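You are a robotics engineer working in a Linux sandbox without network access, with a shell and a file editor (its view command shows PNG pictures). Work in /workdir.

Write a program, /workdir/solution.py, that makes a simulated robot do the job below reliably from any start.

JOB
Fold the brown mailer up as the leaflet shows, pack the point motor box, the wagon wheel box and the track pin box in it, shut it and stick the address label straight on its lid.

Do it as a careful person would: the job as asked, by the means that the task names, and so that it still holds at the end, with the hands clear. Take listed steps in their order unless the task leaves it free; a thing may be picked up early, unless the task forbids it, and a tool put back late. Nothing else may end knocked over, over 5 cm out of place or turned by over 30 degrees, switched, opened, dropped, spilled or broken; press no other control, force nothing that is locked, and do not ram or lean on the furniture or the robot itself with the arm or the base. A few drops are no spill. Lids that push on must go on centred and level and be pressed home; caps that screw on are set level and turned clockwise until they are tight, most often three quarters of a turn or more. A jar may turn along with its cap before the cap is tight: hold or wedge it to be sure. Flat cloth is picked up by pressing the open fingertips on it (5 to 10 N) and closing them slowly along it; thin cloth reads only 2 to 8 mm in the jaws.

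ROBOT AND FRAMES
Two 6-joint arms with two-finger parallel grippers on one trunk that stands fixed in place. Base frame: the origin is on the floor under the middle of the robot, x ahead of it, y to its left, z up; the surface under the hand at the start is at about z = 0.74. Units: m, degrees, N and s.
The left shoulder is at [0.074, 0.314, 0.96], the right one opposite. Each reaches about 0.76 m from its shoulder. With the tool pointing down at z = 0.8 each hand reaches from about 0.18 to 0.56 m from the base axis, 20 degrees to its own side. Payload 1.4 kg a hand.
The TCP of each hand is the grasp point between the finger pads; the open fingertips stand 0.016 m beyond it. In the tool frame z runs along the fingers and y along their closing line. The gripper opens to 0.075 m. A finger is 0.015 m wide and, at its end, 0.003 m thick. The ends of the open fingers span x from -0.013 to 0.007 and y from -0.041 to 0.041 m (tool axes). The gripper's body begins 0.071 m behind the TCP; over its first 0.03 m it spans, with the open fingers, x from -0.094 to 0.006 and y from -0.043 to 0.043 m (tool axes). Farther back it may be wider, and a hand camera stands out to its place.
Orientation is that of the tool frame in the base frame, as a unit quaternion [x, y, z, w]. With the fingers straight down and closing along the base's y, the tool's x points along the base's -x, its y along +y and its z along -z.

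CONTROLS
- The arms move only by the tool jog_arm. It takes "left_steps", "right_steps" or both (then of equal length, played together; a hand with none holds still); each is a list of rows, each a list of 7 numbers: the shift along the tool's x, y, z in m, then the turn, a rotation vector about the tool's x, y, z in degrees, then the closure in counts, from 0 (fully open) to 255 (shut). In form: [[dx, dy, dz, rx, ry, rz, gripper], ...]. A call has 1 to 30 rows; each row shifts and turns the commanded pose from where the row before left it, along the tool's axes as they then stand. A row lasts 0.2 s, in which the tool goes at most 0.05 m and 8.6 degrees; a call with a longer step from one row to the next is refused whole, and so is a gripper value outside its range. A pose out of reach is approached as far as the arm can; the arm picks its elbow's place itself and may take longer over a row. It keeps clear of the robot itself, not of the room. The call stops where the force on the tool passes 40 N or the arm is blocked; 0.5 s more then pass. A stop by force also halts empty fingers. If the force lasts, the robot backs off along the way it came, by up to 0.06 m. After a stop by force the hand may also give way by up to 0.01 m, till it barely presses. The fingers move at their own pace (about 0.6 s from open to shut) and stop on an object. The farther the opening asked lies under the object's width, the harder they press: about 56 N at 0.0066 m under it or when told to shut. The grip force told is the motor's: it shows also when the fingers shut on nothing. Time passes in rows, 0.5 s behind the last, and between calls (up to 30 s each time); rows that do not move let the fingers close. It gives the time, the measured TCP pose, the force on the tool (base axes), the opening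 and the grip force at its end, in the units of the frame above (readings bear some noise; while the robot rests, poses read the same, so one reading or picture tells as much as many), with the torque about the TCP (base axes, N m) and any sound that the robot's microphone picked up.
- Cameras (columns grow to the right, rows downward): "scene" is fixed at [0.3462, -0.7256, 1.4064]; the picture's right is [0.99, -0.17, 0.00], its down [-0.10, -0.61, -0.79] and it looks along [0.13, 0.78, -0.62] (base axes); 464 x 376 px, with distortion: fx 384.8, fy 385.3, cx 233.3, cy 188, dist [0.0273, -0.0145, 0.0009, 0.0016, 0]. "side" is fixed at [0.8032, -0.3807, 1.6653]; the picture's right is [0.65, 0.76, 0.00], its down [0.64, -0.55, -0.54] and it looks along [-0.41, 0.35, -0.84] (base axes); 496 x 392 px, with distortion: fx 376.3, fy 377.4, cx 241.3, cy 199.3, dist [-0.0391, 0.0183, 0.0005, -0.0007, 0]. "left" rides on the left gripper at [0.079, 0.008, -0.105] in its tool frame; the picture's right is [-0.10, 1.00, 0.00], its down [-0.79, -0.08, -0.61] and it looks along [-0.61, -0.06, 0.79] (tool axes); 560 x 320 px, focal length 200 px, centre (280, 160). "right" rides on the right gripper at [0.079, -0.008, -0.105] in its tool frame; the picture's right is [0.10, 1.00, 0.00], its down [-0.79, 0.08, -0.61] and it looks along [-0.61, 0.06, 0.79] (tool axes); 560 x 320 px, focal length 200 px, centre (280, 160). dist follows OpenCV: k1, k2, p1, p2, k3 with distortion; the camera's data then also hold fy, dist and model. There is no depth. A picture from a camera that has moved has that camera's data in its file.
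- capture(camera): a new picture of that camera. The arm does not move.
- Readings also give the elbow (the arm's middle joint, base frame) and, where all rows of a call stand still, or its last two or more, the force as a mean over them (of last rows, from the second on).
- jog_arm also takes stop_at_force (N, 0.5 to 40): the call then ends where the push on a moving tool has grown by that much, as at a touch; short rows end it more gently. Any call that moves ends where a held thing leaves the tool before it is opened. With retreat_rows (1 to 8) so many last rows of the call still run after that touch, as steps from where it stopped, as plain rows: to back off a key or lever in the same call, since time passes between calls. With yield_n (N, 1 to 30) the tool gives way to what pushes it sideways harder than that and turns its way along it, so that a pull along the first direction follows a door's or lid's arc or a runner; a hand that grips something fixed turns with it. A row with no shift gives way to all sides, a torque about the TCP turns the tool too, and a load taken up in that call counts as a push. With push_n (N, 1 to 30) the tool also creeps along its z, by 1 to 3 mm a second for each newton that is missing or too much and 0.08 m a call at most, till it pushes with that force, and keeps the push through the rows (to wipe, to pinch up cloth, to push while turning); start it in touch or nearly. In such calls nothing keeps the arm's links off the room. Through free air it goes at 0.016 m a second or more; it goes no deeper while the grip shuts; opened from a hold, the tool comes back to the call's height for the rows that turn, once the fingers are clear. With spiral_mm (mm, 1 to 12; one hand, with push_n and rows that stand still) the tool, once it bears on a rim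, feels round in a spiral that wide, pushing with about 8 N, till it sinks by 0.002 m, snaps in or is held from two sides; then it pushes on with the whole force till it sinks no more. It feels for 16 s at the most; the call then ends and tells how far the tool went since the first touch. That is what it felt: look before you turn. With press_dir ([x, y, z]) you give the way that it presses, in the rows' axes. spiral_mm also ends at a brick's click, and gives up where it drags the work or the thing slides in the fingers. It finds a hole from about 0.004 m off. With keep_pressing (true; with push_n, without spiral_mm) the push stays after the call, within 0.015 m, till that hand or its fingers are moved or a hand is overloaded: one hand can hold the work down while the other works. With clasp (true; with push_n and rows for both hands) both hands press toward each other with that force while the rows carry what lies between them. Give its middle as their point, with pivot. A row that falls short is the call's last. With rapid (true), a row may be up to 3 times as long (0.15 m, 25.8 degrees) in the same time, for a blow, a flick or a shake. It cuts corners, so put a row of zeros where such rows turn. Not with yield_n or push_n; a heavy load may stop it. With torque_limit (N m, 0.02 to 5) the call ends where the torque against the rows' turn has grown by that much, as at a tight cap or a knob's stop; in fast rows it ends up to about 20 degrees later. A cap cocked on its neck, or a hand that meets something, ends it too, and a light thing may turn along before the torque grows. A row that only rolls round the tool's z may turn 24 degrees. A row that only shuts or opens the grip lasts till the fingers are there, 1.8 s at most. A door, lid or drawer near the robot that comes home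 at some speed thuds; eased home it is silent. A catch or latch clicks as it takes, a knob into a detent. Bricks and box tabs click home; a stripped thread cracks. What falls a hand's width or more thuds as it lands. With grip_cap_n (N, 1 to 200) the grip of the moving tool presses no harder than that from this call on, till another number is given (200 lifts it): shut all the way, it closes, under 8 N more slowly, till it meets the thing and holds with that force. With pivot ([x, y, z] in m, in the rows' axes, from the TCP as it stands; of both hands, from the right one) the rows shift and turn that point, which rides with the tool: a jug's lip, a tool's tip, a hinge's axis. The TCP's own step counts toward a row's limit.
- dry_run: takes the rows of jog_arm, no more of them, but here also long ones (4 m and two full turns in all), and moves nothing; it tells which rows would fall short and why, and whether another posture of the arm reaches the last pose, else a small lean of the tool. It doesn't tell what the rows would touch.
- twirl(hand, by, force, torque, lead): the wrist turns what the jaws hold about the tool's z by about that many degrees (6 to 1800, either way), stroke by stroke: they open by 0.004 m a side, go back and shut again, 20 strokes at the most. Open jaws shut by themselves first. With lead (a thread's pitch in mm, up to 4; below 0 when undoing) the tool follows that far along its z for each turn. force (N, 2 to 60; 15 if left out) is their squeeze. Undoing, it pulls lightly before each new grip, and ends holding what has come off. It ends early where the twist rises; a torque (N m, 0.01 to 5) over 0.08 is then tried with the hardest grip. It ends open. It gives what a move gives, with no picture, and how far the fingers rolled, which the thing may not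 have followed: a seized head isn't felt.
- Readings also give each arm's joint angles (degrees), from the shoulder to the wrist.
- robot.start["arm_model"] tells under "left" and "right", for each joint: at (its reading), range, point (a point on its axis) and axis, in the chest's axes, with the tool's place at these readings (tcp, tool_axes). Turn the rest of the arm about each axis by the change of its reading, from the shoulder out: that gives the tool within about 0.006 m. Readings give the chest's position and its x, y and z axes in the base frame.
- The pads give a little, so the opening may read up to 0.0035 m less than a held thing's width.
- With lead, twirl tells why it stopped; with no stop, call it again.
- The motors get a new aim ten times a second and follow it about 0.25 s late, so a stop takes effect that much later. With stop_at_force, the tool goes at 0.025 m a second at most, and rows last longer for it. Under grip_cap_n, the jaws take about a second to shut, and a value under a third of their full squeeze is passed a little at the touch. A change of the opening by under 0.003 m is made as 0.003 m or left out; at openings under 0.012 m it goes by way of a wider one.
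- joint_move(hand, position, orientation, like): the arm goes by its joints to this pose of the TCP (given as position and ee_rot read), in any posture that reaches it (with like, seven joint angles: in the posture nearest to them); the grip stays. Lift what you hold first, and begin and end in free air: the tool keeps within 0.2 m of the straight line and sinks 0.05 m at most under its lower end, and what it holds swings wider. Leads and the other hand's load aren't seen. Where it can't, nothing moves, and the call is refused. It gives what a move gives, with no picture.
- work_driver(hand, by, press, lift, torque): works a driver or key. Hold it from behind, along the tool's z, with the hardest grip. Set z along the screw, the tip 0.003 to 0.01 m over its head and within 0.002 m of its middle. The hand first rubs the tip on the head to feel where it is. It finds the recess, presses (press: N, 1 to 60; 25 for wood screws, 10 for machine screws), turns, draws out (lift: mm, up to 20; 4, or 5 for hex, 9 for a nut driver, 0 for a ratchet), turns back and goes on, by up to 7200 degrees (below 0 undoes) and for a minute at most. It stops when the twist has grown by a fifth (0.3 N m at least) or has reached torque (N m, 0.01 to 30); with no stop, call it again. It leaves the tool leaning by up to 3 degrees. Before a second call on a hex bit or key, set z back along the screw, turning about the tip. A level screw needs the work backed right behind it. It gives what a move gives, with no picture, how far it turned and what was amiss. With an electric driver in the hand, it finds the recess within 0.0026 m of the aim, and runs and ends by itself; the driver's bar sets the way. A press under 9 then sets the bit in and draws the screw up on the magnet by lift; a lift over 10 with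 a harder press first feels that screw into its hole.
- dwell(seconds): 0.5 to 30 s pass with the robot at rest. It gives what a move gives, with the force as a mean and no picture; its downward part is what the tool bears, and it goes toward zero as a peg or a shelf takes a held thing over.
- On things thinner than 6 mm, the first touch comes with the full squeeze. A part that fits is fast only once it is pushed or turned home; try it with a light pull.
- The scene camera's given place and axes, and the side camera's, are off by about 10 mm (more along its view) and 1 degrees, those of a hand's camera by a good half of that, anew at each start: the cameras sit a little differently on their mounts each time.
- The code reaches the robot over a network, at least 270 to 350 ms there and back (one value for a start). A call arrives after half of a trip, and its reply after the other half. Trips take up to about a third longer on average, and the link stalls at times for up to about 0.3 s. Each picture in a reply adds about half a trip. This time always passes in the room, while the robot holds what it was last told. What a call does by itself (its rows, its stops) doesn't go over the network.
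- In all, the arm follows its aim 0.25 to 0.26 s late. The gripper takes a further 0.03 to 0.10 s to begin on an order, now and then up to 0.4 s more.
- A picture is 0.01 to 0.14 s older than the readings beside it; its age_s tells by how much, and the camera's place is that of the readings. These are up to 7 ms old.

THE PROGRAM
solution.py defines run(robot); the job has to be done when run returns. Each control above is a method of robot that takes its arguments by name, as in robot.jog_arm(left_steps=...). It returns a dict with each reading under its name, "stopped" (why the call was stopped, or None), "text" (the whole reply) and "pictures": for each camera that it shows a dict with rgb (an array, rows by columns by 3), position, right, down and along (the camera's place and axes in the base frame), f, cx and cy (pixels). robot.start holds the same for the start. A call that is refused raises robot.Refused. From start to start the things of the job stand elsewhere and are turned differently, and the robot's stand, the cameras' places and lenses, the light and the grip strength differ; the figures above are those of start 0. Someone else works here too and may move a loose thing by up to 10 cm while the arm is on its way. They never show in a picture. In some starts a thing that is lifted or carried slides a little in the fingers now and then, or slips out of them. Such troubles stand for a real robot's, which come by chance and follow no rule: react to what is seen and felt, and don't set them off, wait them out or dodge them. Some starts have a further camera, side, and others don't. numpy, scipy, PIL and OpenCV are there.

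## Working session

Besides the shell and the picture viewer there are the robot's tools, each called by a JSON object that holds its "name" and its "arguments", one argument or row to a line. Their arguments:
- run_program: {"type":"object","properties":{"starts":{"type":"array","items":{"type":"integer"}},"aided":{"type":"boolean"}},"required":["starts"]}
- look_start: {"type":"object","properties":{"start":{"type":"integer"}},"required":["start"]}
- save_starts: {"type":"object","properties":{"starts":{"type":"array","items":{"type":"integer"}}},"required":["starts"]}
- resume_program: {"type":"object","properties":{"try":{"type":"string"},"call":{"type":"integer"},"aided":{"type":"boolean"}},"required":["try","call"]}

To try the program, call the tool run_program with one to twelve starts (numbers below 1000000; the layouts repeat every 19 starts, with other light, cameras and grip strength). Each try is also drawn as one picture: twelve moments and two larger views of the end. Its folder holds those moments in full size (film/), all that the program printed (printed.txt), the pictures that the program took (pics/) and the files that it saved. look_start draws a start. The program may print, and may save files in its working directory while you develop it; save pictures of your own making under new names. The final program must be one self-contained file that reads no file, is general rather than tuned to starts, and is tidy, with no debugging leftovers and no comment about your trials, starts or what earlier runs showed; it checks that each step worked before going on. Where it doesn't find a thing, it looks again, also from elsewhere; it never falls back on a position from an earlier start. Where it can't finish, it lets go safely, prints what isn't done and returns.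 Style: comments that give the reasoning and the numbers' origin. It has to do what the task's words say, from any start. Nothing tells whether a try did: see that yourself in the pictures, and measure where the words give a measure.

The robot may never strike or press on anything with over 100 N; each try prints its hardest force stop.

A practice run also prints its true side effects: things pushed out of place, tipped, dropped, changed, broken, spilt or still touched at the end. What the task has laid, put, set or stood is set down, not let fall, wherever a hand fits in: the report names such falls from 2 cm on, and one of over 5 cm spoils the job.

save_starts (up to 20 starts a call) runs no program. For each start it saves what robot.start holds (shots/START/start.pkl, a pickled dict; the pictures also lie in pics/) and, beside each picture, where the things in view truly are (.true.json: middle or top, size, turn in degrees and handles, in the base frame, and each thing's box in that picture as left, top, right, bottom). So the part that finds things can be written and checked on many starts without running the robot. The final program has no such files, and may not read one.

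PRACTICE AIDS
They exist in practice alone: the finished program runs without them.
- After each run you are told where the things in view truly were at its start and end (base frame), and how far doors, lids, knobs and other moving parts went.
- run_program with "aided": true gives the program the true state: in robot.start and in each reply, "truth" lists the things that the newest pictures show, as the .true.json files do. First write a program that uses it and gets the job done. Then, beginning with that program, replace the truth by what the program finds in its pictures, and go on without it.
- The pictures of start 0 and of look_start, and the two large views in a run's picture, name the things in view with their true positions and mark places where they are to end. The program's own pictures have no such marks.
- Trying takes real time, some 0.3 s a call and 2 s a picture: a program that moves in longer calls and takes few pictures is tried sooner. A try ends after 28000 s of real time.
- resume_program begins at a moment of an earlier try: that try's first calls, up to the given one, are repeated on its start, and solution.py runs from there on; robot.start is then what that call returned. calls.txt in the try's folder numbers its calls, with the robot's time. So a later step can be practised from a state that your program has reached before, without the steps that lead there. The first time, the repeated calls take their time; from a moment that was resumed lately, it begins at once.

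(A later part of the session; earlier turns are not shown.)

```bash
cd /workdir && cat src/g_tray.py
```

```text
# ---------------------------------------------------------------- folding the tray

FINGERS_ON_CARD = tuple("fingers " + name for name in PANELS)


def shift_mailer(job, choose, move):
    """Bring the mailer to the place that `choose` picks, by the given way of moving it."""
    def check():
        job.see()
        return np.linalg.norm(gap(job.frame, choose()) * (1, 1, 1, 1, 1, 3)) < 9

    if choose() is not job.frame:
        job.insist("moving the mailer", lambda: move(job, choose()), check)


def slide(job, goal):
    """Move the blank by fingertips pressed on its side walls, which still lie flat.

    A fingertip grips card only a little better than card grips the table. So one hand drives and
    presses hard; the other is only a light pivot, for as long as the blank has to turn.
    """
    spots = {hand: (0, 128 * k, 0) for hand, k in SIDE.items()}
    pivot, driver = sorted(HANDS, key=lambda h: np.linalg.norm(carry(goal, spots[h]) - carry(job.frame, spots[h])))
    rig, arm = job.rig, job.arms[driver]

    def turned():
        return about(carry(job.frame, spots[pivot]), UP, gap(job.frame, goal)[5]) @ job.frame

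    def press(hand, force, frames):
        k = SIDE[hand]
        keys = [tool((x, k * 128, 0), (forward, -12 * k), -facing * k)
                for x, forward, facing in product((0, 20, -20, 40), (12, 0, -10, 25), (0, 40, 80, 110))]
        mailers = [Mailer(frame, job.angles) for frame in frames]
        key = job.feasible(hand, [(T, [(raised(m.frame @ T, 16), m) for m in mailers]) for T in keys], 0)
        job.approach(hand, lambda: raised(job.frame @ key, 16), 0)
        job.busy.add(hand)
        rig.touch(hand, raised(job.frame @ key, CARD + 1), force=force)

    def drive(target):
        """The soft wrist trails by up to 30 mm and digs in or eases off as it does: hence short, watched steps."""
        for _ in range(10):
            tip = carry(arm.now(), TIP)
            on_card = carry(inverse(job.frame), tip)
            way = carry(target(), on_card) - tip
            if np.linalg.norm(way) < 4 or not covers(driver + " outer", on_card[None, :2], 3)[0]:
                return
            share = min(1, 28 / np.linalg.norm(way))
            rig.go(driver, pose(share * way + np.clip((arm.force[2] - 14) / 3, -2.5, 5) * UP) @ arm.true(arm.aim_q), speed=50, slack=20)
            job.mailer = Mailer(between(job.frame, target(), 0.7 * share), job.angles)
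            job.see()

    turning = abs(gap(job.frame, goal)[5]) > 1.5
    if turning:
        press(pivot, 5, [job.frame])
    press(driver, 14, [job.frame, turned(), goal])
    if turning:
        drive(turned)
        job.lift(pivot)
    drive(lambda: goal)
    job.lift(driver)


class Flap:
    """A panel that is raised off the table: a frame on its crease, the side (y) that it lies to, and its width."""

    def __init__(self, job, name, hand, x, y, yaw, side, width):
        self.job, self.name, self.hand, self.side, self.width = job, name, hand, side, width
        self.on_mailer = level(x, y, yaw, 0)

    @property
    def crease(self):
        return self.job.frame @ self.on_mailer

    def key(self, out, z, lean, pitch, on):
        """The hand across the crease, leaning outward, with its point `on` so far out and up."""
        return self.crease @ fork((0, self.side * out, z), -self.side * lean, pitch, 0, on)


def nip(job, flap, top=31.0):
    """Give a flat flap its first few degrees.

    No finger gets under card that lies on the table. So one fingertip stands hard on the crease,
    the other is squeezed against the cut edge, and the hand rocks about the first.
    """
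    rig, hand, k, r = job.rig, flap.hand, flap.side, flap.width
    arm, opening = job.arms[hand], min(r + 3, OPEN)
    outer, inner = TIP + (0, k * opening / 2, 0), TIP - (0, k * (opening / 2 + 1.5), 0)
    pitch = job.feasible(hand, [(p, [(flap.key(r, 2, a, p, outer), job.mailer) for a in (6, -top)]) for p in (0, 7, 14)],
                         int(opening), FINGERS_ON_CARD, spare=25)
    edge = np.array([np.interp(pitch, (0, 3), (0, 5)), 0, 0])       # pitched, the tip stands on its corner

    job.approach(hand, lambda: flap.key(r + 6, 12, 6, pitch, outer), opening)
    rig.touch(hand, flap.key(r + 6, 0, 6, pitch, outer + edge), outer + edge)
    rig.go(hand, flap.key(r + 6, 0.5, 6, pitch, outer + edge), flap.key(r - 1.5, 0.5, 6, pitch, outer + edge), speed=20, on=outer)
    stance = flap.key(r - 1, 0, np.degrees(CARD / opening), pitch, outer + edge)
    rig.go(hand, arm.pressing(stance, -8 * UP, TIP), arm.pressing(stance, -24 * UP, 0.8 * inner + 0.2 * outer), speed=25)
    for less in (6, 9, 12, 15):     # beyond about 8 N the inner tip would slip
        rig.grasp(hand, opening - less)
        if arm.squeeze > 4.5:
            break

    def rocked(angle):
        T = about(carry(stance, inner), flap.crease[:3, 0], k * angle) @ stance
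        return arm.pressing(T, -np.interp(angle, (0, 14), (24, 14)) * UP, inner)

    rig.go(hand, *map(rocked, np.linspace(0, top, 4)[1:]), speed=25, on=inner, slack=25, may_stop=True)
    rig.go(hand, rocked(0.4 * top), speed=25, on=inner, slack=25, may_stop=True)
    rig.grasp(hand, min(opening + 4, OPEN))
    here, away = arm.now(), k * flap.crease[:3, 1]
    rig.go(hand, here, pose(4 * away + 6 * UP) @ here, pose(6 * away + 25 * UP) @ here, speed=40, slack=25)
    job.see(hand, {flap.name: (-1, 20)}, least=2, doubt=1.2)


def fold_key(flap, angle, top, opening, lean, pitches):
    """The hand whose outer pad carries the flap at this angle, on the way from where it rests to `top`."""
    r = flap.width
    depth = np.clip((r * sind(flap.job.angles[flap.name]) - 1) / cosd(lean), 6, 14)
    # At first the flap's edge rests on the pad; once the flap is steeper than the finger, the tip bears on its face.
    steep = angle > 90 - lean
    out = r - np.interp(angle, (90 - lean, 110 - lean), (depth, max(depth, 13))) if steep else r
    return flap.key(out * cosd(angle) + CARD / 2 * sind(angle), out * sind(angle) + CARD / 2 * (1 - cosd(angle)),
                    np.interp(angle, (90 - lean, max(top, 100)), (lean, 0)), np.interp(angle, (15, 85), pitches),
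                    TIP + (0, flap.side * opening / 2, 0 if steep else -depth))


def fold(job, flap, top, spots, opening, force, pitches=(0, 0)):
    """Get a finger under a flap that stands off the table, and bend it over to `top`; the other hand holds the blank down."""
    rig, hand, k, arm = job.rig, flap.hand, flap.side, job.arms[flap.hand]
    pad, rest = TIP + (0, k * opening / 2, 0), job.angles[flap.name]
    angles = np.linspace(max(rest, np.degrees(5.8 / flap.width)), top, 2 + int((top - rest) / 14))

    def outside(lean, out, up):
        return pose(k * out * flap.crease[:3, 1] + up * UP) @ fold_key(flap, angles[0], top, opening, lean, pitches)

    def pushed(angle, force):
        """Low down, 1.5 N more keep the pad against the edge, which it lifts by friction."""
        push = (0, -k * (force * sind(angle) + 1.5 * cosd(angle) * (angle < 60)), force * cosd(angle))
        return arm.pressing(key(angle), flap.crease[:3, :3] @ push, pad)

    def key(angle):
        return fold_key(flap, angle, top, opening, lean, pitches)

    pitches = job.feasible(hand, [(p, [(fold_key(flap, top, top, opening, 28, p), job.mailer.folded({flap.name: top}))])
                                  for p in np.add.outer((0, 8, 16), pitches)], opening, FINGERS_ON_CARD)
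    lean = job.feasible(hand, [(a, [(outside(a, 14, 0), job.mailer)]) for a in (28, 24, 20, 15)], opening, FINGERS_ON_CARD)
    job.hold(other_hand(hand), spots, 23, [key(a) for a in angles[::-3]], [{flap.name: a} for a in angles[::-3]])
    job.approach(hand, lambda: outside(lean, 14, 12), opening)
    rig.go(hand, outside(lean, 10, 0), speed=50, on=pad)
    rig.settle(hand)
    rig.go(hand, outside(lean, -1.5, 0), speed=50, on=pad)
    rig.go(hand, *(pushed(a, force * min(1, 0.5 + (a - rest) / 60)) for a in angles[1:]), speed=60, on=pad)
    if top > 130:       # now a degree is a mm, so the blank's slip and the wrist's give are taken out
        job.expect({flap.name: top - 8})
        job.see(other_hand(hand))
        for _ in range(3):
            rig.go(hand, pose(carry(key(top), pad) - carry(arm.now(), pad)) @ arm.true(arm.aim_q), speed=30, on=pad)
    rig.go(hand, *(pushed(a, 0) for a in np.linspace(top, kept(top) - 15, 5)), speed=80, on=pad)
    job.expect({flap.name: kept(top)})
    rig.go(hand, pose(5 * k * flap.crease[:3, 1] + 40 * UP) @ arm.true(arm.aim_q), slack=20)
    job.lift(other_hand(hand))


def kept(peak):
    """The angle that this card keeps after a crease has been bent to `peak`; the rest springs back."""
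    return 0.6 * (peak - 12)


def stand_up(job, flap, wanted, least, others=(), **how):
    """Nip and overbend a flat flap until it stands by itself at about the wanted angle."""
    name, tops = flap.name, [10 + wanted / 0.6]

    def act():
        if job.angles[name] < 4:
            nip(job, flap)
        if job.angles[name] > wanted - 25:     # it has fallen short; it must not go too far either
            tops.append(min(tops[-1] + min((wanted - job.angles[name]) / 0.6, 7), 172))
        if job.angles[name] >= 4:
            fold(job, flap, tops[-1], **how)

    def check():
        job.see(flap.hand, {name: (0, 106), **dict.fromkeys(others, (-50, 6))}, least=3 if others else 2, doubt=2.5)
        return job.angles[name] >= least

    job.insist(f"folding the {name} panel", act, check, 6)


def ear_flap(job, hand):
    return Flap(job, hand + " back ear", hand, 87, SIDE[hand] * EAR_Y, 0, SIDE[hand], 52.1)


def ear_key(job, back, pitch, at=(95, 36)):
    """The right hand on the upright right back ear, by which the back wall is turned."""
    ear = unfold({"back": back, "right back ear": 90})["right back ear"]
    return job.frame @ fork(carry(ear, (at[0], -EAR_Y - at[1], CARD / 2)), 0, pitch, 0, (3, 0, 7))


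def stroke(job, peak, at=(95, 36), pitches=range(55, 20, -3)):
    """Pinch the ear and pitch the hand with it: the grip is rigid, so the wall turns and the floor stays down.

    The wall gets as near to `peak` as the hand's pitch allows. Returns the poses by the wall's angle, and that angle.
    """
    rig, start = job.rig, job.angles["back"]

    def pitch(angle, choices):
        options = [(p, [(withdrawn(ear_key(job, angle, p, at), d), job.mailer.folded({"back": angle})) for d in (0, 10)]) for p in choices]
        return job.feasible("right", options, 10, ("fingers right back ear", "fingers back", "fingers right outer"), 5, 0)

    last = pitch(peak, pitches)
    first = pitch(start, np.arange(max(last - peak + start, -24), last + 4, 3))
    peak = min(peak, start + last - first)

    def key(angle):
        return ear_key(job, angle, first + angle - start, at)

    job.approach("right", lambda: withdrawn(key(start), 35), 22, ranges={"back": (start - 6, start + 6)} if start else {})
    start = job.angles["back"]
    rig.go("right", key(start))
    rig.settle("right")
    rig.pinch("right", 0.8, 4.5)
    job.busy.add("right")
    rig.go("right", *(raised(key(a), -1) for a in np.linspace(start, peak, 8)[1:]), speed=50)
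    job.expect({"back": peak})
    return key, peak


def raise_back(job):
    """Bend the back wall until it rests at over 33 degrees: less, and the lid's weight would tip the blank."""
    peaks = [0]

    def act():
        if job.angles["back"] > 20 and job.frame[0, 3] < 325:      # the raised lid now clears the leaflet
            shift_mailer(job, lambda: job.station((345, 0, 0), (10, 50, 7)), slide)
        key, peak = stroke(job, 97)
        peaks.append(peak)
        rest = 24 + 0.48 * (peak - 59)      # less than card keeps, for the lid hangs on it
        job.rig.go("right", *(raised(key(a), -1) for a in np.linspace(peak, rest, 5)[1:]), speed=50)
        job.expect({"back": rest})
        job.release("right", 16, 35)

    def check():
        job.see("right", {"back": (0, 48)}, least=2, doubt=1)
        return job.angles["back"] > (33 if peaks[-1] > 94 else 38)

    job.insist("raising the back wall", act, check, 6)


def raise_front(job):
    """First up, with the floor held down close to the crease; then over, with the holding hand out of the wall's way."""
    hand = "left" if job.frame[1, 3] > -5 else "right"
    k, how = SIDE[hand], {"opening": 30, "force": 4, "pitches": (10, 40)}
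    stand_up(job, Flap(job, "front", hand, -HALF_X, 35 * k, -90 * k, -k, 72.6), 55, 35,
             spots=[(x, -k * y) for y in (35, 50) for x in (-15, -5, 5)], **how)
    stand_up(job, Flap(job, "front", hand, -HALF_X, -20 * k, -90 * k, -k, 72.6), 88.5, 86.5, [h + " front ear" for h in HANDS],
             spots=[(x, -k * y) for y in (110, 130) for x in (25, 10, 40)], **how)


def front_ear_key(job, hand, angle, out=37.0):
    """From above on a front ear, with the camera toward its crease, so that the last joint turns it."""
    k = SIDE[hand]
    ear = job.mailer.folded({hand + " front ear": angle}).panel(hand + " front ear")
    return ear @ astride((-HALF_X - 47, k * (EAR_Y + out), CARD / 2), (1, 0, 0), (0, -k, 0))


def turn_front_ear(job, hand):
    rig, name, k = job.rig, hand + " front ear", SIDE[hand]

    def key(angle):
        return front_ear_key(job, hand, angle)

    def act():
        # The wrist does not turn as far back as the ear stands, so the closing jaws first gather the ear in.
        options = [(a, [(key(a), job.mailer)]) for a in max(job.angles[name], 0) + np.arange(0, 45, 4)]
        first, top = 4 + job.feasible(hand, options, 12, FINGERS_ON_CARD), 162

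        def over():
            return pose(carry(front_ear_key(job, hand, job.angles[name], 34), TIP) - carry(key(first), TIP)) @ key(first)

        if other_hand(hand) not in job.busy:
            job.hold(other_hand(hand), [(0, -k * 130), (-15, -k * 150)], 16, [key(a) for a in (first, 60, 110, 140, top)],
                     [{}, {"back": 90}])
        job.approach(hand, lambda: withdrawn(over(), 45), 50, ranges={name: (job.angles[name] - 20, job.angles[name] + 20)}, doubt=4)
        rig.go(hand, over(), (key(first), 12), speed=50)
        rig.pinch(hand, 0.8, 4.5)
        rig.go(hand, *map(key, np.linspace(first, top, 13)[1:]))
        rig.wait(1)
        rig.go(hand, *map(key, np.linspace(top, 90, 7)[1:]))
        job.expect({name: 90})
        job.release(hand)

    def check():
        job.see(hand, {"front": (76, 100), name: (-50, 110)}, least=2)
        return job.angles[name] > 82

    job.insist(f"turning the {name} in", act, check)


def drag(job, goal):
    """Move the mailer by its upright front wall."""
    def grip(hand, pitch):
        k = SIDE[hand]
        return hand, lambda m: m.panel("front") @ astride((-HALF_X - 48, 24 * k, CARD / 2), (cosd(pitch), -k * sind(pitch), 0), (0, k, 0))

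    hand = HANDS[int(job.frame[1, 3] + goal[1, 3] < -60)]
    ends = (job.mailer, Mailer(goal, job.angles))
    key = job.feasible(hand, [(k, [(withdrawn(k(m), d), m) for m in ends for d in (0, 45)])
                              for _, k in (grip(hand, pitch) for pitch in (0, 15, 30, -15))], 30, FINGERS_ON_CARD)
    job.lift(*job.busy)
    job.see()
    if job.tipped:
        job.hold(other_hand(hand), [(20, -SIDE[hand] * 140)], 10, [key(job.mailer)])
    job.approach(hand, lambda: withdrawn(key(job.mailer), 45), 30)
    job.rig.go(hand, key(job.mailer))
    job.rig.pinch(hand, 0.8, 4.5)
    job.lift(*job.busy)
    carry_along(job, hand, lambda: key(job.mailer), goal)
    job.release(hand, 20)


def carry_along(job, hand, key, goal):
    keys, start = [], job.frame
    for t in (0.25, 0.5, 0.75, 1):
        job.mailer = Mailer(between(start, goal, t), job.angles)
        keys.append(key())
    job.rig.go(hand, *keys, speed=70)
    job.rig.settle(hand, 1.5)


def fold_ends(job):
    """Front and back walls up and the four ears in."""
    nips = [(ear_flap(job, hand).key(58, 0, 28, 0, TIP + (0, k * 27, 0)), 55) for hand, k in SIDE.items()]
    nips = [(inverse(job.frame) @ T, w) for T, w in nips]
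    shift_mailer(job, lambda: job.station((345, 0, 0), (18, 40, 7), hands=nips), slide)
    for hand, k in SIDE.items():
        stand_up(job, ear_flap(job, hand), 90, 82, spots=[(90, -k * 45), (40, -k * 50), (30, -k * 125)], opening=50, force=2)
    B_MARK(job, "ears")
    raise_back(job)
    shift_mailer(job, lambda: job.station((430, 0, 0), (12, 45, 7), [{"back": 33}], front=138), slide)
    B_MARK(job, "back")
    raise_front(job)
    B_MARK(job, "front")
    shift_mailer(job, lambda: side_station(job, "left", -10), drag)
    turn_front_ear(job, "left")
    job.lift("right")
    turn_front_ear(job, "right")    # the left hand stays, for now the blank would tip
    B_MARK(job, "twisted")
```

```bash
cd /workdir && cat src/h_sides.py src/l_run.py; cat h.py
```

```text
# ---------------------------------------------------------------- the double side walls

def side_angles(hand, outer, roll):
    """A side wall with its outer leaf at `outer`, and its two upper creases bent by `roll` in all."""
    return {hand + " outer": outer, hand + " top": roll / 2, hand + " inner": roll / 2}


def on_leaf(hand, angles, x, r, z=0.0):
    """A point of a side wall's inner leaf, r from its crease and z over its underside, in the mailer's frame."""
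    return carry(unfold(angles)[hand + " inner"], (x, SIDE[hand] * (HALF_Y + WALL + STRIP + r), z))


def leaf_flap(job, hand):
    """The inner leaf is taken near its front end, where the hand's body clears the upright lid."""
    return Flap(job, hand + " inner", hand, -36, SIDE[hand] * (HALF_Y + WALL + STRIP), 0, SIDE[hand], INNER)


def scoop_key(hand, point, depth=0.0):
    """The hand, 30 mm open and leaning outward, with its outer pad so deep under a point of the mailer's frame."""
    k = SIDE[hand]
    return fork(point, -32 * k, 0, 0, TIP + (0, 15 * k, -depth))


def lift_side(job, hand, x=-15):
    """Scoop the nipped leaf up, pinch it and stand the whole wall up once, so that a finger will get behind it."""
    rig, k = job.rig, SIDE[hand]
    edge = on_leaf(hand, job.angles, x, INNER)

    def beside(out, up=0):
        return job.frame @ scoop_key(hand, (x, edge[1] + k * out, max(edge[2] - 10, 1.5) + up))

    def held(outer, roll, pitch=24):
        point = on_leaf(hand, side_angles(hand, outer, roll), x, INNER - 20, CARD / 2)
        return job.frame @ fork(point, -k * (90 - outer - roll), pitch)

    job.approach(hand, lambda: beside(13, 12), 30)
    rig.go(hand, beside(9), speed=50)
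    rig.settle(hand)
    way = [(on_leaf(hand, side_angles(hand, outer, roll), x, INNER), depth) for outer, roll, depth in ((0, 16, 9), (3, 26, 11), (6, 38, 15))]
    rig.go(hand, beside(-5), *(job.frame @ scoop_key(hand, *step) for step in way if step[0][2] > edge[2]), held(10, 48, 0), speed=50)
    rig.grasp(hand, 0)
    rig.go(hand, held(20, 42, 5), held(40, 30, 12), held(60, 24), held(75, 20), held(90, 16), speed=70, slack=15)
    rig.go(hand, held(75, 18), held(60, 20), held(48, 22), speed=80)
    job.expect(side_angles(hand, 42, 21))
    job.release(hand, 25, 35)
    job.see(hand, {hand + " outer": (0, 60), hand + " top": (0, 30)}, least=2)


# The inner fingertip's way as it rolls a side wall in: the outer leaf's angle, the roll, the hand's
# lean outward, and how far from its crease the inner leaf is pushed.
ROLL = ((27, 14, 48, 30), (45, 20, 50, 26), (65, 22, 50, 26), (85, 25, 50, 30), (90, 30, 50, 45), (90, 35, 48, 58),
        (90, 55, 38, 62), (90, 75, 26, 64), (90, 95, 16, 65), (90, 115, 12, 66), (90, 135, 8, 66), (90, 150, 4, 66),
        (90, 165, 0, 64), (90, 173, 0, 61), (90, 180, 0, 59))


def roll_key(hand, outer, roll, lean, r):
    """Pose and opening; toward the end the outer finger backs the outer leaf, so that the jaws' forces cancel."""
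    k = SIDE[hand]
    point = on_leaf(hand, side_angles(hand, outer, roll), -13, r, -1 if roll > 60 else -3)
    opening = min(OPEN, (95.5 - k * point[1]) / cosd(lean)) if roll > 80 else np.interp(outer, (27, 65), (45, OPEN))
    return fork(point, -k * lean, 25, 0, TIP - (0, k * opening / 2, 0)), opening


def roll_side(job, hand):
    rig = job.rig

    def key(step, out=0):
        T, opening = roll_key(hand, *step)
        return job.frame @ pose((0, SIDE[hand] * out, 0)) @ T, opening

    job.approach(hand, lambda: key(ROLL[0], 25)[0], 45)
    rig.go(hand, *map(key, ROLL[:10]), speed=60)
    job.expect(side_angles(hand, 90, 115))
    rig.go(hand, *map(key, ROLL[10:12]), speed=50)
    rig.go(hand, *map(key, ROLL[12:]), speed=20)
    rig.grasp(hand, 7, may_stop=True)
    job.expect(side_angles(hand, 90, 180))
    rig.grasp(hand, 16, may_stop=True)


def wall_key(job, hand, z=40, x=-13, pitch=25, on=TIP):
    """Astride a finished side wall."""
    return job.frame @ fork((x, SIDE[hand] * 89.9, z), 0, pitch, 0, on)


def grip_wall(job, hand):
    job.approach(hand, lambda: wall_key(job, hand, 95), 24)
    job.rig.go(hand, wall_key(job, hand))
    job.rig.settle(hand)
    job.rig.pinch(hand, 5, 13)
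    job.busy.add(hand)


def leave_wall(job, hand):
    job.rig.grasp(hand, 20, may_stop=True)
    job.rig.go(hand, wall_key(job, hand, 100), slack=20)
    job.busy.discard(hand)


def move_tray(job, goal):
    grip_wall(job, "left")
    carry_along(job, "left", lambda: wall_key(job, "left"), goal)
    leave_wall(job, "left")


def hold_back_up(job):
    """Hold the back wall upright to within a degree or so: leaning in, it would bar the inner leaves' way."""
    if "left" not in job.busy:
        job.hold("left", [(0, 130), (-15, 150)], 10, [ear_key(job, job.angles["back"], 0), ear_key(job, 90, 49)], [{}, {"back": 90}])
    key, angle = stroke(job, 91, (110, 28), (49, 46, 52, 55, 43))
    job.lift("left")
    for _ in range(3):
        job.see(ranges={"back": (70, 97)}, least=2, doubt=0.8)
        if abs(job.angles["back"] - 89.7) < 1:
            break
        angle += np.clip(89.7 - job.angles["back"], -8, 8)
        job.rig.go("right", raised(key(angle), -1), speed=30, slack=15)
    if abs(job.angles["back"] - 89.7) > 3:
        raise Trouble("the back wall does not stand upright")


def seat_wall(job, hand):
    """Press a side wall down until its tabs are home in the floor.

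    The palm bears on the wall's top, while the nearly shut fingers keep the inner leaf over its slots.
    """
    rig = job.rig

    def key(z):
        return wall_key(job, hand, z, 22, 40, TIP + (3, 0, 16))

    rig.go(hand, key(16), speed=50)
    rig.settle(hand)
    rig.grasp(hand, 0, grip_cap_n=5)
    rig.go(hand, key(4), speed=30)
    rig.bear(hand, 21)
    job.expect(side_angles(hand, 90, 180))
    rig.go(hand, (key(12), 12), (key(14), 24), may_stop=True, grip_cap_n=200)
    rig.go(hand, (key(25), 30), key(90), may_stop=True)


def fold_side(job, hand, steady):
    """Roll a side wall in over the ears; `steady` has the other hand take its hold."""
    outer, top, inner = side_angles(hand, 0, 0)

    def gape():
        return on_leaf(hand, job.angles, 0, INNER)[2]

    def act():
        if other_hand(hand) not in job.busy:
            steady()
        if gape() < 5:
            nip(job, leaf_flap(job, hand), 39)      # farther than other flaps, for two creases share the bend
        if job.angles[outer] < 28 and gape() >= 4:
            lift_side(job, hand)
        if job.angles[outer] >= 28:
            roll_side(job, hand)
            seat_wall(job, hand)

    def check():
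        """A wall whose tabs are not home springs open."""
        held = "right" in job.busy or hand == "right"
        if not held and job.angles["back"] > 50:
            job.expect({"back": 39})
        job.see(hand, {**({} if held else {"back": (28, 94)}), outer: (0, 94), top: (0, 96)}, least=2)
        return job.angles[outer] > 84 and job.angles[top] > 82

    job.insist(f"rolling the {hand} side wall in", act, check)
    job.expect(side_angles(hand, 90, 180))


def side_station(job, hand, y):
    """Close to the robot, where a hand can lean outward, and with room beside the wall for it."""
    k = SIDE[hand]
    hands = [(scoop_key(hand, (-15, 257 * k, 1.5)), 30), (pose((0, 25 * k, 0)) @ roll_key(hand, *ROLL[0])[0], 45),
             (inverse(job.frame) @ leaf_flap(job, hand).key(INNER, 12, 6, 0, TIP + (0, 37 * k, 0)), 75)]
    return job.station((360, y, 0), (14, 40, 5), [{"back": 90}], hands)


def fold_sides(job):
    def hold_back():
        shift_mailer(job, lambda: side_station(job, "left", -10), drag)
        hold_back_up(job)

    def hold_left():
        grip_wall(job, "left")
        if "right" in job.busy:
            job.release("right")
        job.park("right")
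        carry_along(job, "left", lambda: wall_key(job, "left"), side_station(job, "right", 10))

    fold_side(job, "left", hold_back)
    B_MARK(job, "left")
    fold_side(job, "right", hold_left)
    if "left" in job.busy:
        leave_wall(job, "left")
    B_MARK(job, "tray")


# ---------------------------------------------------------------- the job

STEPS = (("finding the blank", survey), ("folding its ends up", fold_ends), ("rolling its sides in", fold_sides),
         ("packing the boxes", pack), ("shutting the lid", close), ("sticking the label on", stick_label))


def run(robot):
    job = Job(robot)
    for done, (_, step) in enumerate(STEPS):
        try:
            step(job)
        except Exception as why:    # whatever it is, the hands must still let go
            print(f"Given up ({why}). Not done: {', '.join(name for name, _ in STEPS[done:])}.")
            try:
                job.let_go()
            except (Trouble, robot.Refused) as trouble:
                print(f"The hands could not be taken away: {trouble}")
            return
    print("The mailer is folded, packed, shut and labelled.")
"""dev harness for the real program"""
import glob, pickle, time, os, sys, traceback, types, copyreg, json
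lib=types.ModuleType('lib'); sys.modules['lib']=lib
_src=os.path.join(os.getcwd(),'src') if os.path.isdir('src') else '/workdir/src'
for _f in sorted(glob.glob(_src+'/*.py')): exec(compile(open(_f).read(),_f,'exec'),lib.__dict__)
from lib import *
np.set_printoptions(precision=1,suppress=True,linewidth=200)
TN={'front wall':'front','back wall':'back','lid':'lid','tuck flap':'tuck','tuck':'tuck','lid tuck':'tuck'}
for _h in HANDS: TN.update({f'{_h} front ear':f'{_h} front ear',f'{_h} back ear':f'{_h} back ear',f'{_h} outer wall':f'{_h} outer',f'{_h} wall top':f'{_h} top',f'{_h} inner wall':f'{_h} inner',f'{_h} lid wing':f'{_h} wing'})
short=lambda n:''.join(w[0] for w in n.split()[:-1]).upper()+n.split()[-1]
def tight(r,lim=12): return ' '.join(f'{k}={v:.0f}' for k,v in sorted(r.items(),key=lambda x:x[1]) if v<lim).replace('fingers ','f:')
def _vstate(v):
    d={k:x for k,x in v.__dict__.items() if k not in('smooth','even','red','blue','light','dbg')}
    d['rgb']=cv2.imencode('.png',v.rgb)[1]; d['hidden']=cv2.imencode('.png',v.hidden)[1]; return d
def _vset(v,d):
    v.__dict__.update(d); v.rgb=cv2.imdecode(v.rgb,1); v.hidden=cv2.imdecode(v.hidden,0); v.smooth=cv2.GaussianBlur(v.rgb.astype(np.float32),(0,0),0.7); v.balance(v.grey)
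View.__getstate__=_vstate; View.__setstate__=_vset
def _tset(t,d):
    b,*r=other_things(); t.__dict__.update({x.name:x for x in b+r}[d['name']].__dict__); t.__dict__.update(d)
Thing.__getstate__=lambda t:{k:x for k,x in t.__dict__.items() if k not in('likeness','template','solid','region','yaws')}; Thing.__setstate__=_tset
Rig.__getstate__=lambda r:{k:x for k,x in r.__dict__.items() if k not in('robot',)}|{'reply':{k:x for k,x in r.reply.items() if k not in('pictures','truth')}}
class Rec:
    def __init__(s,robot,n=0):
        s.r=robot; s.start=robot.start; s.Refused=robot.Refused; s.f=open('log.txt','w'); s.n=n; s.T={}; s.vf=open('views.pkl','wb'); s.t0=time.time(); s.eat(robot.start)
    def eat(s,r):
        for t in r.get('truth',[]): s.T[t['name'].replace('brown mailer ','')]=dict(t,n=s.n)
    def __getattr__(s,n):
        if n.startswith('__'): raise AttributeError(n)
        def f(**k):
            r=getattr(s.r,n)(**k); s.n+=1
            if n=='capture': s.eat(r)
            if r.get('stopped'): s.p('   STOP',s.n,r['stopped'][:110])
            for key in r:
                if 'sound' in key or 'hear' in key or 'reach' in key: s.p('   NOTE',s.n,key[:30],str(r[key])[:80]); open('notes.txt','a').write(r['text']+'\n')
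            return r
        return f
    def p(s,*a): print(*[round(float(x),1) if isinstance(x,(float,np.floating)) else x for x in a],file=s.f,flush=True)
    def true_angles(s,since=-1): return {TN[n]:t['now'] for n,t in s.T.items() if 'now' in t and t['n']>since and n in TN}
    def true_frame(s,n='brown mailer',a=90):
        m=s.T.get(n); return m and level(m['centre'][0]*1000,m['centre'][1]*1000,m['yaw']+a,TABLE if n=='brown mailer' else m['centre'][2]*1000)
B=None
def log(*a): B.p(*a) if B else print(*a)
lib.log=log; lib.B_LOG=lambda *a: (B or 'grip' in a[0]) and a[1]<(10 if B else 6) and log(*a)
_look=Rig.look
def look(rig,c):
    v=_look(rig,c); v.grey=rig.greys[c]
    if B: v.n=B.n; pickle.dump(('view',B.n,v,B.T),B.vf); B.vf.flush()
    return v
Rig.look=look
_see=Job.see
def see(job,first=None,ranges=None,*a,**k):
    creases=ranges or {}
    if not B: return _see(job,first,creases,*a,**k)
    n=B.n; pickle.dump(('see',n,job.mailer,(first,creases,a,k)),B.vf); who=sys._getframe(1).f_code.co_name; F0=job.frame
    try: f=_see(job,first,creases,*a,**k)
    except Trouble: log(f'[{B.n}] {who} LOST',{short(c):round(x) for c,x in B.true_angles(n).items() if abs(x-job.angles[c])>5}); raise
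    A=B.true_angles(n); F=B.true_frame(); d=gap(F0,job.frame)[[0,1,5]]
    out=' '.join(f"{short(c)}={job.angles[c]:.0f}"+(f"/{A[c]:.0f}" if c in A else '') for c in CREASES if c in creases or c in A and abs(A[c]-job.angles[c])>5)
    if who in('approach','drive') and not creases and not out and abs(d).max()<(5 if who=='approach' else 12) and f.share>.65 and B.T['brown mailer']['tilt']<2: return f
    log(f'[{B.n}] {who} {B.n-n}v {f.share:.2f}/{f.met}','moved%s'%d if abs(d).max()>2.5 else '','e%s'%gap(F,job.frame)[[0,1,5]].round() if F is not None else '',('TILT%s'%B.T['brown mailer']['tilt'] if F is not None and B.T['brown mailer']['tilt']>1 else ''),out)
    return f
Job.see=see
def check(job,tag):
    pickle.dump((B.n,job,B.T),open(f'ck_{tag}.pkl','wb')); log('CHECK',tag,B.n,f'{time.time()-B.t0:.0f}s cpu{time.process_time():.0f}',job.frame[:2,3].round(),round(yaw_of(job.frame)))
lib.B_MARK=lambda job,tag:check(job,tag) if B else MARKS.append(f"{tag}({job.frame[0,3]:.0f},{job.frame[1,3]:.0f},{yaw_of(job.frame):.0f})")
MARKS=[]
def runner(robot,body,ck=None):
    global B,JOB
    B=Rec(robot)
    if ck: B.n,job,B.T=pickle.load(open(ck,'rb')); job.rig.robot=B; job.__dict__.update({'tipped':False,**job.__dict__}); job.expect({})
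    else: job=Job(B)
    JOB=job
    try:
        for tag in body(job) or (): check(job,tag)
    except Exception: log(traceback.format_exc()[-700:])
    finally: pickle.dump((B.n,job,B.T),open('ck_last.pkl','wb'))
def records(d):
    f=open(d+'/views.pkl','rb')
    while True:
        try: yield pickle.load(f)
        except EOFError: return
def bright(v,k=1): return cv2.resize((255*(v.rgb/255.)**0.75).astype(np.uint8),None,fx=k,fy=k,interpolation=cv2.INTER_CUBIC)
def sheet(ims,cols=2,path='/workdir/v/a.png'):
    H,W=max(i.shape[0] for i in ims),max(i.shape[1] for i in ims); ims=[np.pad(i,((0,H-i.shape[0]),(0,W-i.shape[1]),(0,0))) for i in ims]
    while len(ims)%cols: ims.append(0*ims[0])
    cv2.imwrite(path,np.vstack([np.hstack(ims[i:i+cols]) for i in range(0,len(ims),cols)])[...,::-1])
def dbg(v,k=1):
    im=bright(v,k)
    if hasattr(v,'dbg'):
      for t,o,ok,uv,n in zip(*v.dbg): cv2.circle(im,tuple(int(c) for c in (uv+n*o*ok+.5)*k),1 if k>1 else 0,[(0,255,255),(0,255,0),(255,0,255)][t] if ok and abs(o)<1 else (255,0,0),-1)
    return im[::-1,::-1] if v.hand else im
def tframe(T,n='brown mailer',a=90):
    m=T[n]; return level(m['centre'][0]*1000,m['centre'][1]*1000,m['yaw']+a,TABLE if n=='brown mailer' else m['centre'][2]*1000)
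lib.print=lambda *a: log('  !!',*a)
SPY=set()
_play=Rig.play
def play(rig,paths,*a,**k):
    r=_play(rig,paths,*a,**k); f=sys._getframe(1)
    for h in paths:
        d=gap(rig.arms[h].command,rig.arms[h].read)
        if B and f.f_code.co_name=='travel' and np.linalg.norm(d[:3])>11: log('   LAG',B.n,h,d.round(),rig.arms[h].force.round(),rig.arms[h].q.round())
    while f.f_code.co_filename.endswith(('b_arm.py','h.py')):
        if f.f_code.co_name in('settle','bear'): return r
        f=f.f_back
    if B and f.f_code.co_qualname.split('.<')[0] in SPY:
        h=next(iter(paths)); arm=rig.arms[h]; n=B.n; rig.look(h); A=B.true_angles(n); ch={c:x for c,x in A.items() if abs(x-LAST.get(c,0))>1.5}; LAST.update(ch)
        log(f'     {n} L{f.f_lineno} {h[0]}',carry(inverse(JOB.frame)@arm.now(),TIP).round(),arm.force.round(),f'w{arm.opening:.0f} g{arm.squeeze:.0f}',' '.join(f'{short(c)}={x:.0f}' for c,x in ch.items()),slid())
    return r
LAST={}; Rig.play=play
def slid():
    F=B.true_frame(); d=gap(LAST.setdefault('F',F),F)[[0,1,5]]; t=B.T['brown mailer']['tilt']
    if abs(d).max()>1.5: LAST['F']=F; return f'slid{d.round()}'+(f' tilt{t}' if t>1 else '')
    return f'tilt{t}' if t>1 else ''
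SPLIT={}
_go=Rig.go
def go(rig,h,*keys,**k):
    f=sys._getframe(1); n=SPLIT.get(f.f_code.co_name,99)
    for i in range(0,len(keys),n): r=_go(rig,h,*keys[i:i+n],**k)
    return r
Rig.go=go
_touch=Rig.touch
def touch(rig,h,*a,**k):
    e=_touch(rig,h,*a,**k)
    if abs(e)>5: log('   touch',h,e,rig.arms[h].force.round())
    return e
Rig.touch=touch
class DryRobot:
    class Refused(Exception): pass
def dry(s,body,d=None,lim=6):
    """kinematic dry run from a calibrated job"""
    job=pickle.load(open(d,'rb'))[1] if d else layout(s); rig=job.rig; rig.robot=DryRobot; rig.robot.start=pickle.load(open(f'/workdir/shots/{s%19}/start.pkl','rb')); worst={}
    def fake(paths,*a,**k):
        f=sys._getframe(1)
        while f.f_code.co_filename.endswith(('b_arm.py','/h.py')): f=f.f_back
        for i in range(max(map(len,paths.values()))):
            for h,p in paths.items():
                a=rig.arms[h]; a.q,a.grip=p[min(i,len(p)-1)]; a.aim_q=a.q; a.opening=a.opening if a.load else a.grip; a.command=a.read=a.chain(a.q)[0]; a.force=np.zeros(3); a.squeeze=9
            if i%2==0:
              for h in paths:
                for n,v in job.room(h,rig.arms[h].q,rig.arms[h].grip).items():
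                    if n!='fingers table' and n not in FINGERS_ON_CARD and v<lim and not(f.f_code.co_name in('take_box','put_box','peel_label') and n.startswith('fingers')) and not(f.f_code.co_name in('roll_side','seat_wall') and n.split()[-1] in('inner','top','outer')) and not(n in PANELS and h in job.busy and f.f_code.co_qualname.split('.')[0] in('raise_back','slide')): key=f.f_code.co_qualname.split('.<')[0]+':'+h[0]+':'+n; worst[key]=min(v,worst.get(key,99))
    def fsee(first=None,ranges=None,**k):
        creases=ranges or {}
        if sys._getframe(1).f_code.co_name=='drive': L=sys._getframe(1).f_locals; job.mailer=Mailer(between(job.frame,L['target'](),.3*L['share']/(1-.7*L['share'])),job.angles)
        if sys._getframe(1).f_code.co_name=='nip': job.expect({c:8 for c in creases})
        if 'left front ear' in creases and 'right front ear' in creases and job.angles['front']>80: job.expect({'left front ear':-30,'right front ear':-30})
    rig.play=fake; rig.wait=rig.bear=lambda *a,**k:None; rig.touch=lambda h,T,*a,**k:rig.go(h,T); rig.pinch=lambda h,a,b,**k:rig.grasp(h,a+5 if a>20 else 0); job.see=fsee; job.spot=lambda *a,**k:None; lib.on_feeder=lambda j:sys._getframe(1).f_code.co_name=='act'; lib.label_on_lid=lambda j:j.frame; rig.look=lambda c:None; Thing.find=lambda *a,**k:False; out=MARKS; out.clear()
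    try: body(job)
    except Exception as e: out.append(' '.join(traceback.format_exc().split())[-200:] if not isinstance(e,Defeat) else 'DEFEAT '+str(e))
    print(s,' '.join(out),'|',tight(worst,lim),flush=True); return job
def layout(s):
    import lay2; return lay2.make(s)

def pick(robot,cases):
    ck,body=min(cases,key=lambda c:abs((pickle.load(open(c[0],'rb'))[1].rig.reply['t'] if c[0] else 0)-robot.start['t'])); runner(robot,body,ck)
```

```bash
cd /workdir && ./ov 90 '*' 14; cat pv.py; nproc; free -g | head -2
```

```text
== 090_start20: cal:33 ears:166 back:329 front:429 twisted:491  808s
 !! raising the back wall: the right hand has shut to 5 mm, not on what it should hold
 STOP 369 stopped in row 2 (left hand): the force on the tool passed its limit at 41 N (the readings are from after the 
 !! folding the front panel: the move was stopped: stopped in row 2 (left hand): the force on the tool passed its limit at 41 N (t
 LAG 378 right [-1 6 16 2 1 0.] [ 0 -1 0.] [35 56 66 50 83 20.]
 LAG 431 right [ 1 0 -13 1 -0 -0.] [ 0 -1 -0.] [-65 2 108 76 69 -90.]
 STOP 623 stopped in row 4 (left hand): the force on the tool passed its limit at 42 N (the readings are from after the 
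 !! rolling the left side wall in: the move was stopped: stopped in row 4 (left hand): the force on the tool passed its limit at 4
lib.Defeat: rolling the left side wall in
== 090_start21: cal:37 ears:292 back:462 front:599 twisted:674  1090s
 !! moving the mailer: the move was stopped: left hand out of reach, approached as far as the arm can
 LAG 73 left [ 4 1 25 6 6 -1.] [ 1 1 -0.] [-36 2 100 82 81 -85.]
 LAG 76 left [-27 21 -8 6 6 -1.] [1 1 1.] [ 28 24 130 19 91 35.]
 !! moving the mailer: the move was stopped: right hand out of reach, approached as far as the arm can
 LAG 112 right [-38 -6 -4 -1 9 1.] [0 0 1.] [ 24 26 128 22 80 27.]
 LAG 180 left [-34 6 -11 1 8 -0.] [-1 2 12.] [ 20 42 101 39 88 26.]
 STOP 495 stopped in row 2 (left hand): the force on the tool passed its limit at 45 N (the readings are from after the 
 !! folding the front panel: the move was stopped: stopped in row 2 (left hand): the force on the tool passed its limit at 45 N (t
 LAG 501 right [ 5 -0 -26 6 -1 -1.] [ 0 0 -1.] [-45 4 109 75 66 -92.]
 LAG 523 right [ 5 16 19 6 -1 0.] [-0 -1 -0.] [30 43 95 20 72 24.]
 STOP 725 stopped in row 6 (left hand): the arm was blocked; the commanded pose is now the measured one
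lib.Defeat: rolling the left side wall in
== 090_start22: cal:41 ears:172 back:286 front:393 twisted:480 left:579 tray:712 motor:812 wheel:853 pin:903 wings:944 tuck:965 shut:1025  1709s
 !! turning the left front ear in: the left hand has shut to 0 mm, not on what it should hold
 STOP 606 stopped in row 6 (right hand): the arm was blocked; the commanded pose is now the measured one
 LAG 616 right [-12 -8 1 -2 3 -0.] [1 1 0.] [ 16 21 131 13 90 11.]
 LAG 714 left [-4 20 2 3 0 7.] [-0 0 0.] [ 37 16 116 34 112 48.]
 !! packing the point motor box: the left arm was stopped on its way: stopped in row 1 (left hand): the held thing left the tool; 
 !! sticking the label on: the fingers have missed it
 label 0 False
 !! sticking the label on: the fingers have missed it
 label 0 False
 !! sticking the label on: the fingers have missed it
 label 0 False
lib.Defeat: sticking the label on
== 090_start23: cal:37 ears:211 back:306 front:410 twisted:496 left:590 tray:664 motor:756 wheel:797  1292s
 LAG 88 left [-34 23 -17 6 8 -1.] [ 0 5 16.] [22 43 99 37 92 28.]
 LAG 229 right [13 6 2 1 -3 0.] [-2 -1 -1.] [26 68 35 82 85 20.]
 !! turning the left front ear in: the left hand has shut to 0 mm, not on what it should hold
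 NOTE 701 heard thud
 !! packing the point motor box: the left arm was stopped on its way: stopped in row 18 (left hand): the held thing left the tool;
 !! packing the track pin box: the left hand feels nothing to bear on
lib.Defeat: packing the track pin box
== 090_start24: cal:33 ears:209 back:417 front:541 twisted:602 left:680 tray:762  1349s
 !! moving the mailer: the move was stopped: left hand out of reach, approached as far as the arm can
 LAG 63 left [ -1 7 -18 3 13 0.] [ 2 0 -0.] [-17 8 102 76 78 -84.]
 LAG 66 left [-32 27 -18 6 10 -0.] [ 5 6 30.] [ 43 30 121 21 85 -5.]
 LAG 136 right [14 3 11 1 -3 0.] [-1 0 1.] [ 21 30 114 18 81 15.]
 LAG 211 right [40 18 -6 4 -9 0.] [-2 -1 -1.] [24 71 32 75 85 17.]
 LAG 232 right [25 11 -3 3 -7 -0.] [-3 -2 -1.] [24 69 35 75 85 18.]
 LAG 368 right [ 3 4 -10 1 -1 -1.] [0 0 0.] [-61 1 107 68 70 -95.]
 LAG 763 right [ 1 1 -23 2 -1 -0.] [ 1 -2 0.] [-62 3 108 66 69 -96.]
[780] check LOST {'Rtop': 74, 'Rinner': 105, 'back': 82, 'Linner': 100, 'Ltop': 62}
 !! moving the mailer: the mailer is not to be seen in the shape expected
 STOP 793 stopped in row 3 (left hand): the force on the tool passed its limit at 47 N (the readings are from after the 
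 !! moving the mailer: the move was stopped: stopped in row 3 (left hand): the force on the tool passed its limit at 47 N (the rea
 STOP 804 stopped in row 3 (left hand): the force on the tool passed its limit at 49 N (the readings are from after the 
 !! moving the mailer: the move was stopped: stopped in row 3 (left hand): the force on the tool passed its limit at 49 N (the rea
== 090_start26: cal:33 ears:174 back:366 front:440 twisted:497  802s
 !! rolling the left side wall in: the left hand finds no free way to [307 264 789.]
 !! rolling the left side wall in: the left hand finds no free way to [339 280 789.]
lib.Defeat: rolling the left side wall in
"""pv RUN_DIR n1,n2,... [camera] [cols]: first picture of that camera at or after each call"""
import sys
from h import *
ims=[]
for spec in sys.argv[1].split('+'):
    d,ns=spec.split(':'); vs=[r[2] for r in records('runs/'+d.replace('_','_start')) if r[0]=='view']
    for n in ns.split(','):
        cam={'s':'scene','d':'side','l':'left','r':'right'}[n[-1]]; v=next((v for v in vs if v.n>=int(n[:-1]) and v.name==cam),None) or next((v for v in vs if v.n>=int(n[:-1])),vs[-1])
        im=bright(v); im=im[::-1,::-1].copy() if v.hand else im; cv2.putText(im,f'{d} {v.n}',(5,15),0,.5,(0,0,255),1); ims.append(im)
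sheet(ims,int(sys.argv[2]) if len(sys.argv)>2 else 3)
2
               total        used        free      shared  buff/cache   available
Mem:               3           0           3           0           0           3
```

```bash
cd /workdir && ./sl 90 130 20 | tail -90
```

```text
== 090_start20
CHECK cal 33 66s cpu13 [286 41] 24
 bear 0 14 [-0.5 0.4 14.7] 758.4
[76] check 1v 0.95/243 e[7 13 2] 
[95] nip 4v 0.92/809 e[6 12 2] LBear=10/11
[112] fold 1v 0.82/80 moved[-0.2 -3.2 0.9] e[6 9 3] LBear=152/160
[120] check 2v 0.93/385 moved[1.5 3.7 -0.7] e[8 12 2] LBear=91/92
[137] nip 2v 0.93/357 e[7 11 2] RBear=8/9
 touch left 5.0 [1 2 21]
[158] fold 1v 0.69/74 e[4 11 2] RBear=152/161
[166] check 2v 0.87/424 moved[2.7 0.2 0.3] e[7 11 2] RBear=93/92
CHECK ears 166 263s cpu22 [355 50] -1
 !! raising the back wall: the right hand has shut to 5 mm, not on what it should hold
[189] check 4v 0.74/953 moved[-5.5 -28.8 0.1] e[9 21 2] back=-1
[192] approach 2v 0.87/364 moved[0.1 -10 0.2] e[9 11 3] back=-0/-0
[207] check 2v 0.89/462 e[8 10 2] back=22/22
[209] approach 1v 0.77/116 e[9 9 2] back=23/22
[224] check 2v 0.83/365 e[8 10 2] back=35/34
[226] approach 1v 0.81/128 e[8 9 2] back=35/34
[239] check 2v 0.80/341 e[10 10 2] back=40/39
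 bear 0 5 [0 -1.1 4.6] 757.6
[285] check 1v 0.85/215 e[5 12 2] 
[288] approach 2v 0.82/355 e[4 14 2] back=40/34
[315] drive 1v 0.96/210 moved[12.2 4.9 0.1] e[4 16 2] 
[329] check 1v 0.88/224 e[7 15 2] 
CHECK back 329 482s cpu34 [429 75] -9
[333] approach 2v 0.82/336 e[6 15 2] back=40/35
[349] nip 3v 0.82/649 moved[2.2 -2.5 -0.1] e[5 12 2] front=12/10 back=40/34
[352] approach 1v 0.86/175 e[5 13 2] back=40/34
[360] approach 2v 0.87/307 e[5 14 2] back=40/34
 STOP 369 stopped in row 2 (left hand): the force on the tool passed its limit at 41 N (the readings are from after the 
 !! folding the front panel: the move was stopped: stopped in row 2 (left hand): the force on the tool passed its limit at 41 N (the readings are from
[377] check 2v 0.88/543 moved[3.2 -2.8 0.2] e[7 14 2] front=9/10 back=40/34
 LAG 378 right [-1 6 16 2 1 0] [0 -1 0] [35 56 66 50 83 20]
[379] approach 1v 0.85/172 e[5 13 3] back=40/34
[387] approach 2v 0.88/311 e[5 15 2] back=40/34
[399] check 2v 0.90/342 e[5 14 2] front=48/48 back=40/34
[402] approach 1v 0.69/103 e[5 13 2] back=40/34
[409] approach 1v 0.69/98 e[4 15 2] back=40/34
[419] fold 2v 0.80/281 moved[3.8 0.3 -1.2] e[6 15 2] front=150/144 back=40/34 LFear=0/-14 RFear=0/-14
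[429] check 4v 0.87/817 e[6 13 2] front=87/88 back=40/34 LFear=-22/-21 RFear=-20/-21
CHECK front 429 671s cpu47 [435 72] -10
[430] drag 1v 0.80/177 e[7 15 2] back=40/34
 LAG 431 right [1 0 -13 1 -0 -0] [0 -1 -0] [-65 2 108 76 69 -90]
[433] approach 1v 0.77/117 e[7 13 2] back=40/34
[444] check 1v 0.76/250 e[7 10 3] back=40/34
[447] approach 1v 0.77/213 e[7 10 2] back=40/34
[456] approach 1v 0.83/115 moved[2 3.2 0.2] e[8 10 3] LFear=-21/-21
[469] check 4v 0.85/984 e[7 9 2] front=86/87 LFear=88/89
[477] approach 1v 0.69/112 e[6 10 2] RFear=-20/-21
[491] check 3v 0.81/858 e[7 12 3] front=85/86 RFear=88/89
CHECK twisted 491 808s cpu58 [354 35] -5
[493] approach 1v 0.74/117 e[6 11 3] back=34/34
[502] hold_back_up 2v 0.84/411 e[7 10 2] back=90/90
[517] nip 2v 0.82/309 moved[0.1 -4.2 1.3] e[7 12 3] Linner=3/3
[520] check 3v 0.82/508 e[7 12 3] Louter=0/0 Ltop=1/-2
[539] nip 4v 0.74/491 moved[-2.2 0.5 3.7] e[7 9 3] TILT3 Linner=13/4
[541] approach 1v 0.71/239 e[6 12 2] Linner=13/4
[555] lift_side 3v 0.83/644 e[7 11 3] Louter=0 Ltop=-0
[558] check 3v 0.83/645 e[7 11 3] Louter=1 Ltop=-1
[573] nip 2v 0.87/321 e[7 11 2] Linner=9/11
[591] lift_side 3v 0.82/663 moved[-3.1 -3 4.1] e[6 10 2] TILT2 Louter=35 Ltop=7/1 Linner=5/17
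[593] approach 1v 0.78/156 e[7 8 2] TILT2 Ltop=7/1 Linner=5/17
 STOP 598 stopped in row 6 (left hand): the held thing left the tool; the commanded pose is now the measured one
 bear 0 21 [-7.9 4.9 24 ] 770.2
[616] check 4v 0.86/652 moved[6.1 3.3 -5.4] e[7 10 3] Louter=52/52 Ltop=56/52 Linner=57/62
 STOP 623 stopped in row 4 (left hand): the force on the tool passed its limit at 42 N (the readings are from after the 
 !! rolling the left side wall in: the move was stopped: stopped in row 4 (left hand): the force on the tool passed its limit at 42 N (the readings ar
[633] check 4v 0.79/1251 moved[-51.2 -6 5.6] e[-5 8 2] TILT41 front=85/79 back=46/41 Louter=49/50 Ltop=41/15 Linner=40/66
 File "/workdir/src/h_sides.py", line 194, in fold_sides
 File "/workdir/src/h_sides.py", line 170, in fold_side
 File "/workdir/src/f_job.py", line 268, in insist
lib.Defeat: rolling the left side wall in
```

```bash
cd /workdir && grep CHECK runs/090_start22/log.txt; head -c 1500 runs/090_start21/notes.txt; ls runs/090_start20; head -5 runs/090_start20/calls.txt | cut -c1-300
```

```text
CHECK cal 41 79s cpu15 [425. -70.] -3
CHECK ears 172 265s cpu23 [364.  -2.] 2
CHECK back 286 425s cpu31 [452.  -1.] 0
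CHECK front 393 619s cpu47 [457.  -1.] -1
CHECK twisted 480 803s cpu62 [363.  -9.] 0
CHECK left 579 1037s cpu72 [369. -14.] -2
CHECK tray 712 1321s cpu85 [383.  11.] 7
CHECK motor 812 1433s cpu89 [473. -16.] 1
CHECK wheel 853 1475s cpu91 [476. -17.] 2
CHECK pin 903 1520s cpu93 [476. -17.] 2
CHECK wings 944 1588s cpu98 [471. -10.] 1
CHECK tuck 965 1620s cpu101 [476. -12.] -1
CHECK shut 1025 1709s cpu111 [480. -10.] -3
t: 106.6
left_position: [0.3153, 0.1307, 0.7543]
left_ee_rot: [-0.033, 0.983, -0.109, 0.142]
left_ft_force: [3.1, -2.6, 8.0]
left_moment: [-0.08, -0.06, 0.02]
left_gripper_width: 0.0
left_grasp_force: 40.9
left_joint angles: [27.7, 22.5, 0.0, 138.7, -1.6, 87.3, 32.0]
left_elbow: [0.167, 0.244, 1.204]
left hand out of reach, approached as far as the arm can: row 3 (row 3: the arm would meet the robot's body; short by 0.009 m and 0.0 degrees)
right_position: [0.381, -0.1565, 0.7785]
right_ee_rot: [0.029, 0.993, 0.096, 0.066]
right_ft_force: [0.3, 0.5, -0.9]
right_moment: [0.02, -0.01, 0.01]
right_gripper_width: 0.0
right_grasp_force: 40.6
right_joint angles: [17.7, 31.2, 0.0, 114.2, 23.7, 82.1, 21.8]
right_elbow: [0.2089, -0.2521, 1.1859]
left joints allow a turn about the tool's z of: [160.0, -90.0]
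chest position: [-0.0, -0.0001, 0.9599]
chest axes: [[1.0, 0.0, 0.0], [0.0, 1.0, 0.0001], [0.0, -0.0001, 1.0]]
t: 153.4
left_position: [0.3246, 0.1317, 0.7803]
left_ee_rot: [-0.076, 0.989, -0.074, 0.105]
left_ft_force: [-0.1, 0.7, -0.5]
left_moment: [0.01, -0.03, 0.03]
left_gripper_width: 0.0
left_grasp_force: 42.0
left_joint angles: [27.2, 21.0, 0.0, 130.0, 14.3, 89.1, 36.1]
left_elbow: [0.162, 0.248, 1.2059]
right_position: [0.3198, -0.1413, 0.7512]
right_ee_rot: [-0.03, 0.986, 0.085, 0.142]
right_ft_force: [4.9, -2.8, 14.4]
right_moment: [-0.05, -0.15, -0.03]
right_gripper_width: 0.0
right_grasp_force: 42.2
right_joint angles: [27.1, 23.6, 0.0, 136.9, 0.5, 88.2, 23.9]
right_elbocalls.txt
ck_back.pkl
ck_cal.pkl
ck_ears.pkl
ck_front.pkl
ck_last.pkl
ck_twisted.pkl
film
film.png
log.txt
pics
printed.txt
solution.py
views.pkl
1 4.0 s jog_arm
2 6.7 s jog_arm
3 7.0 s capture
4 7.5 s capture
5 8.0 s capture
```

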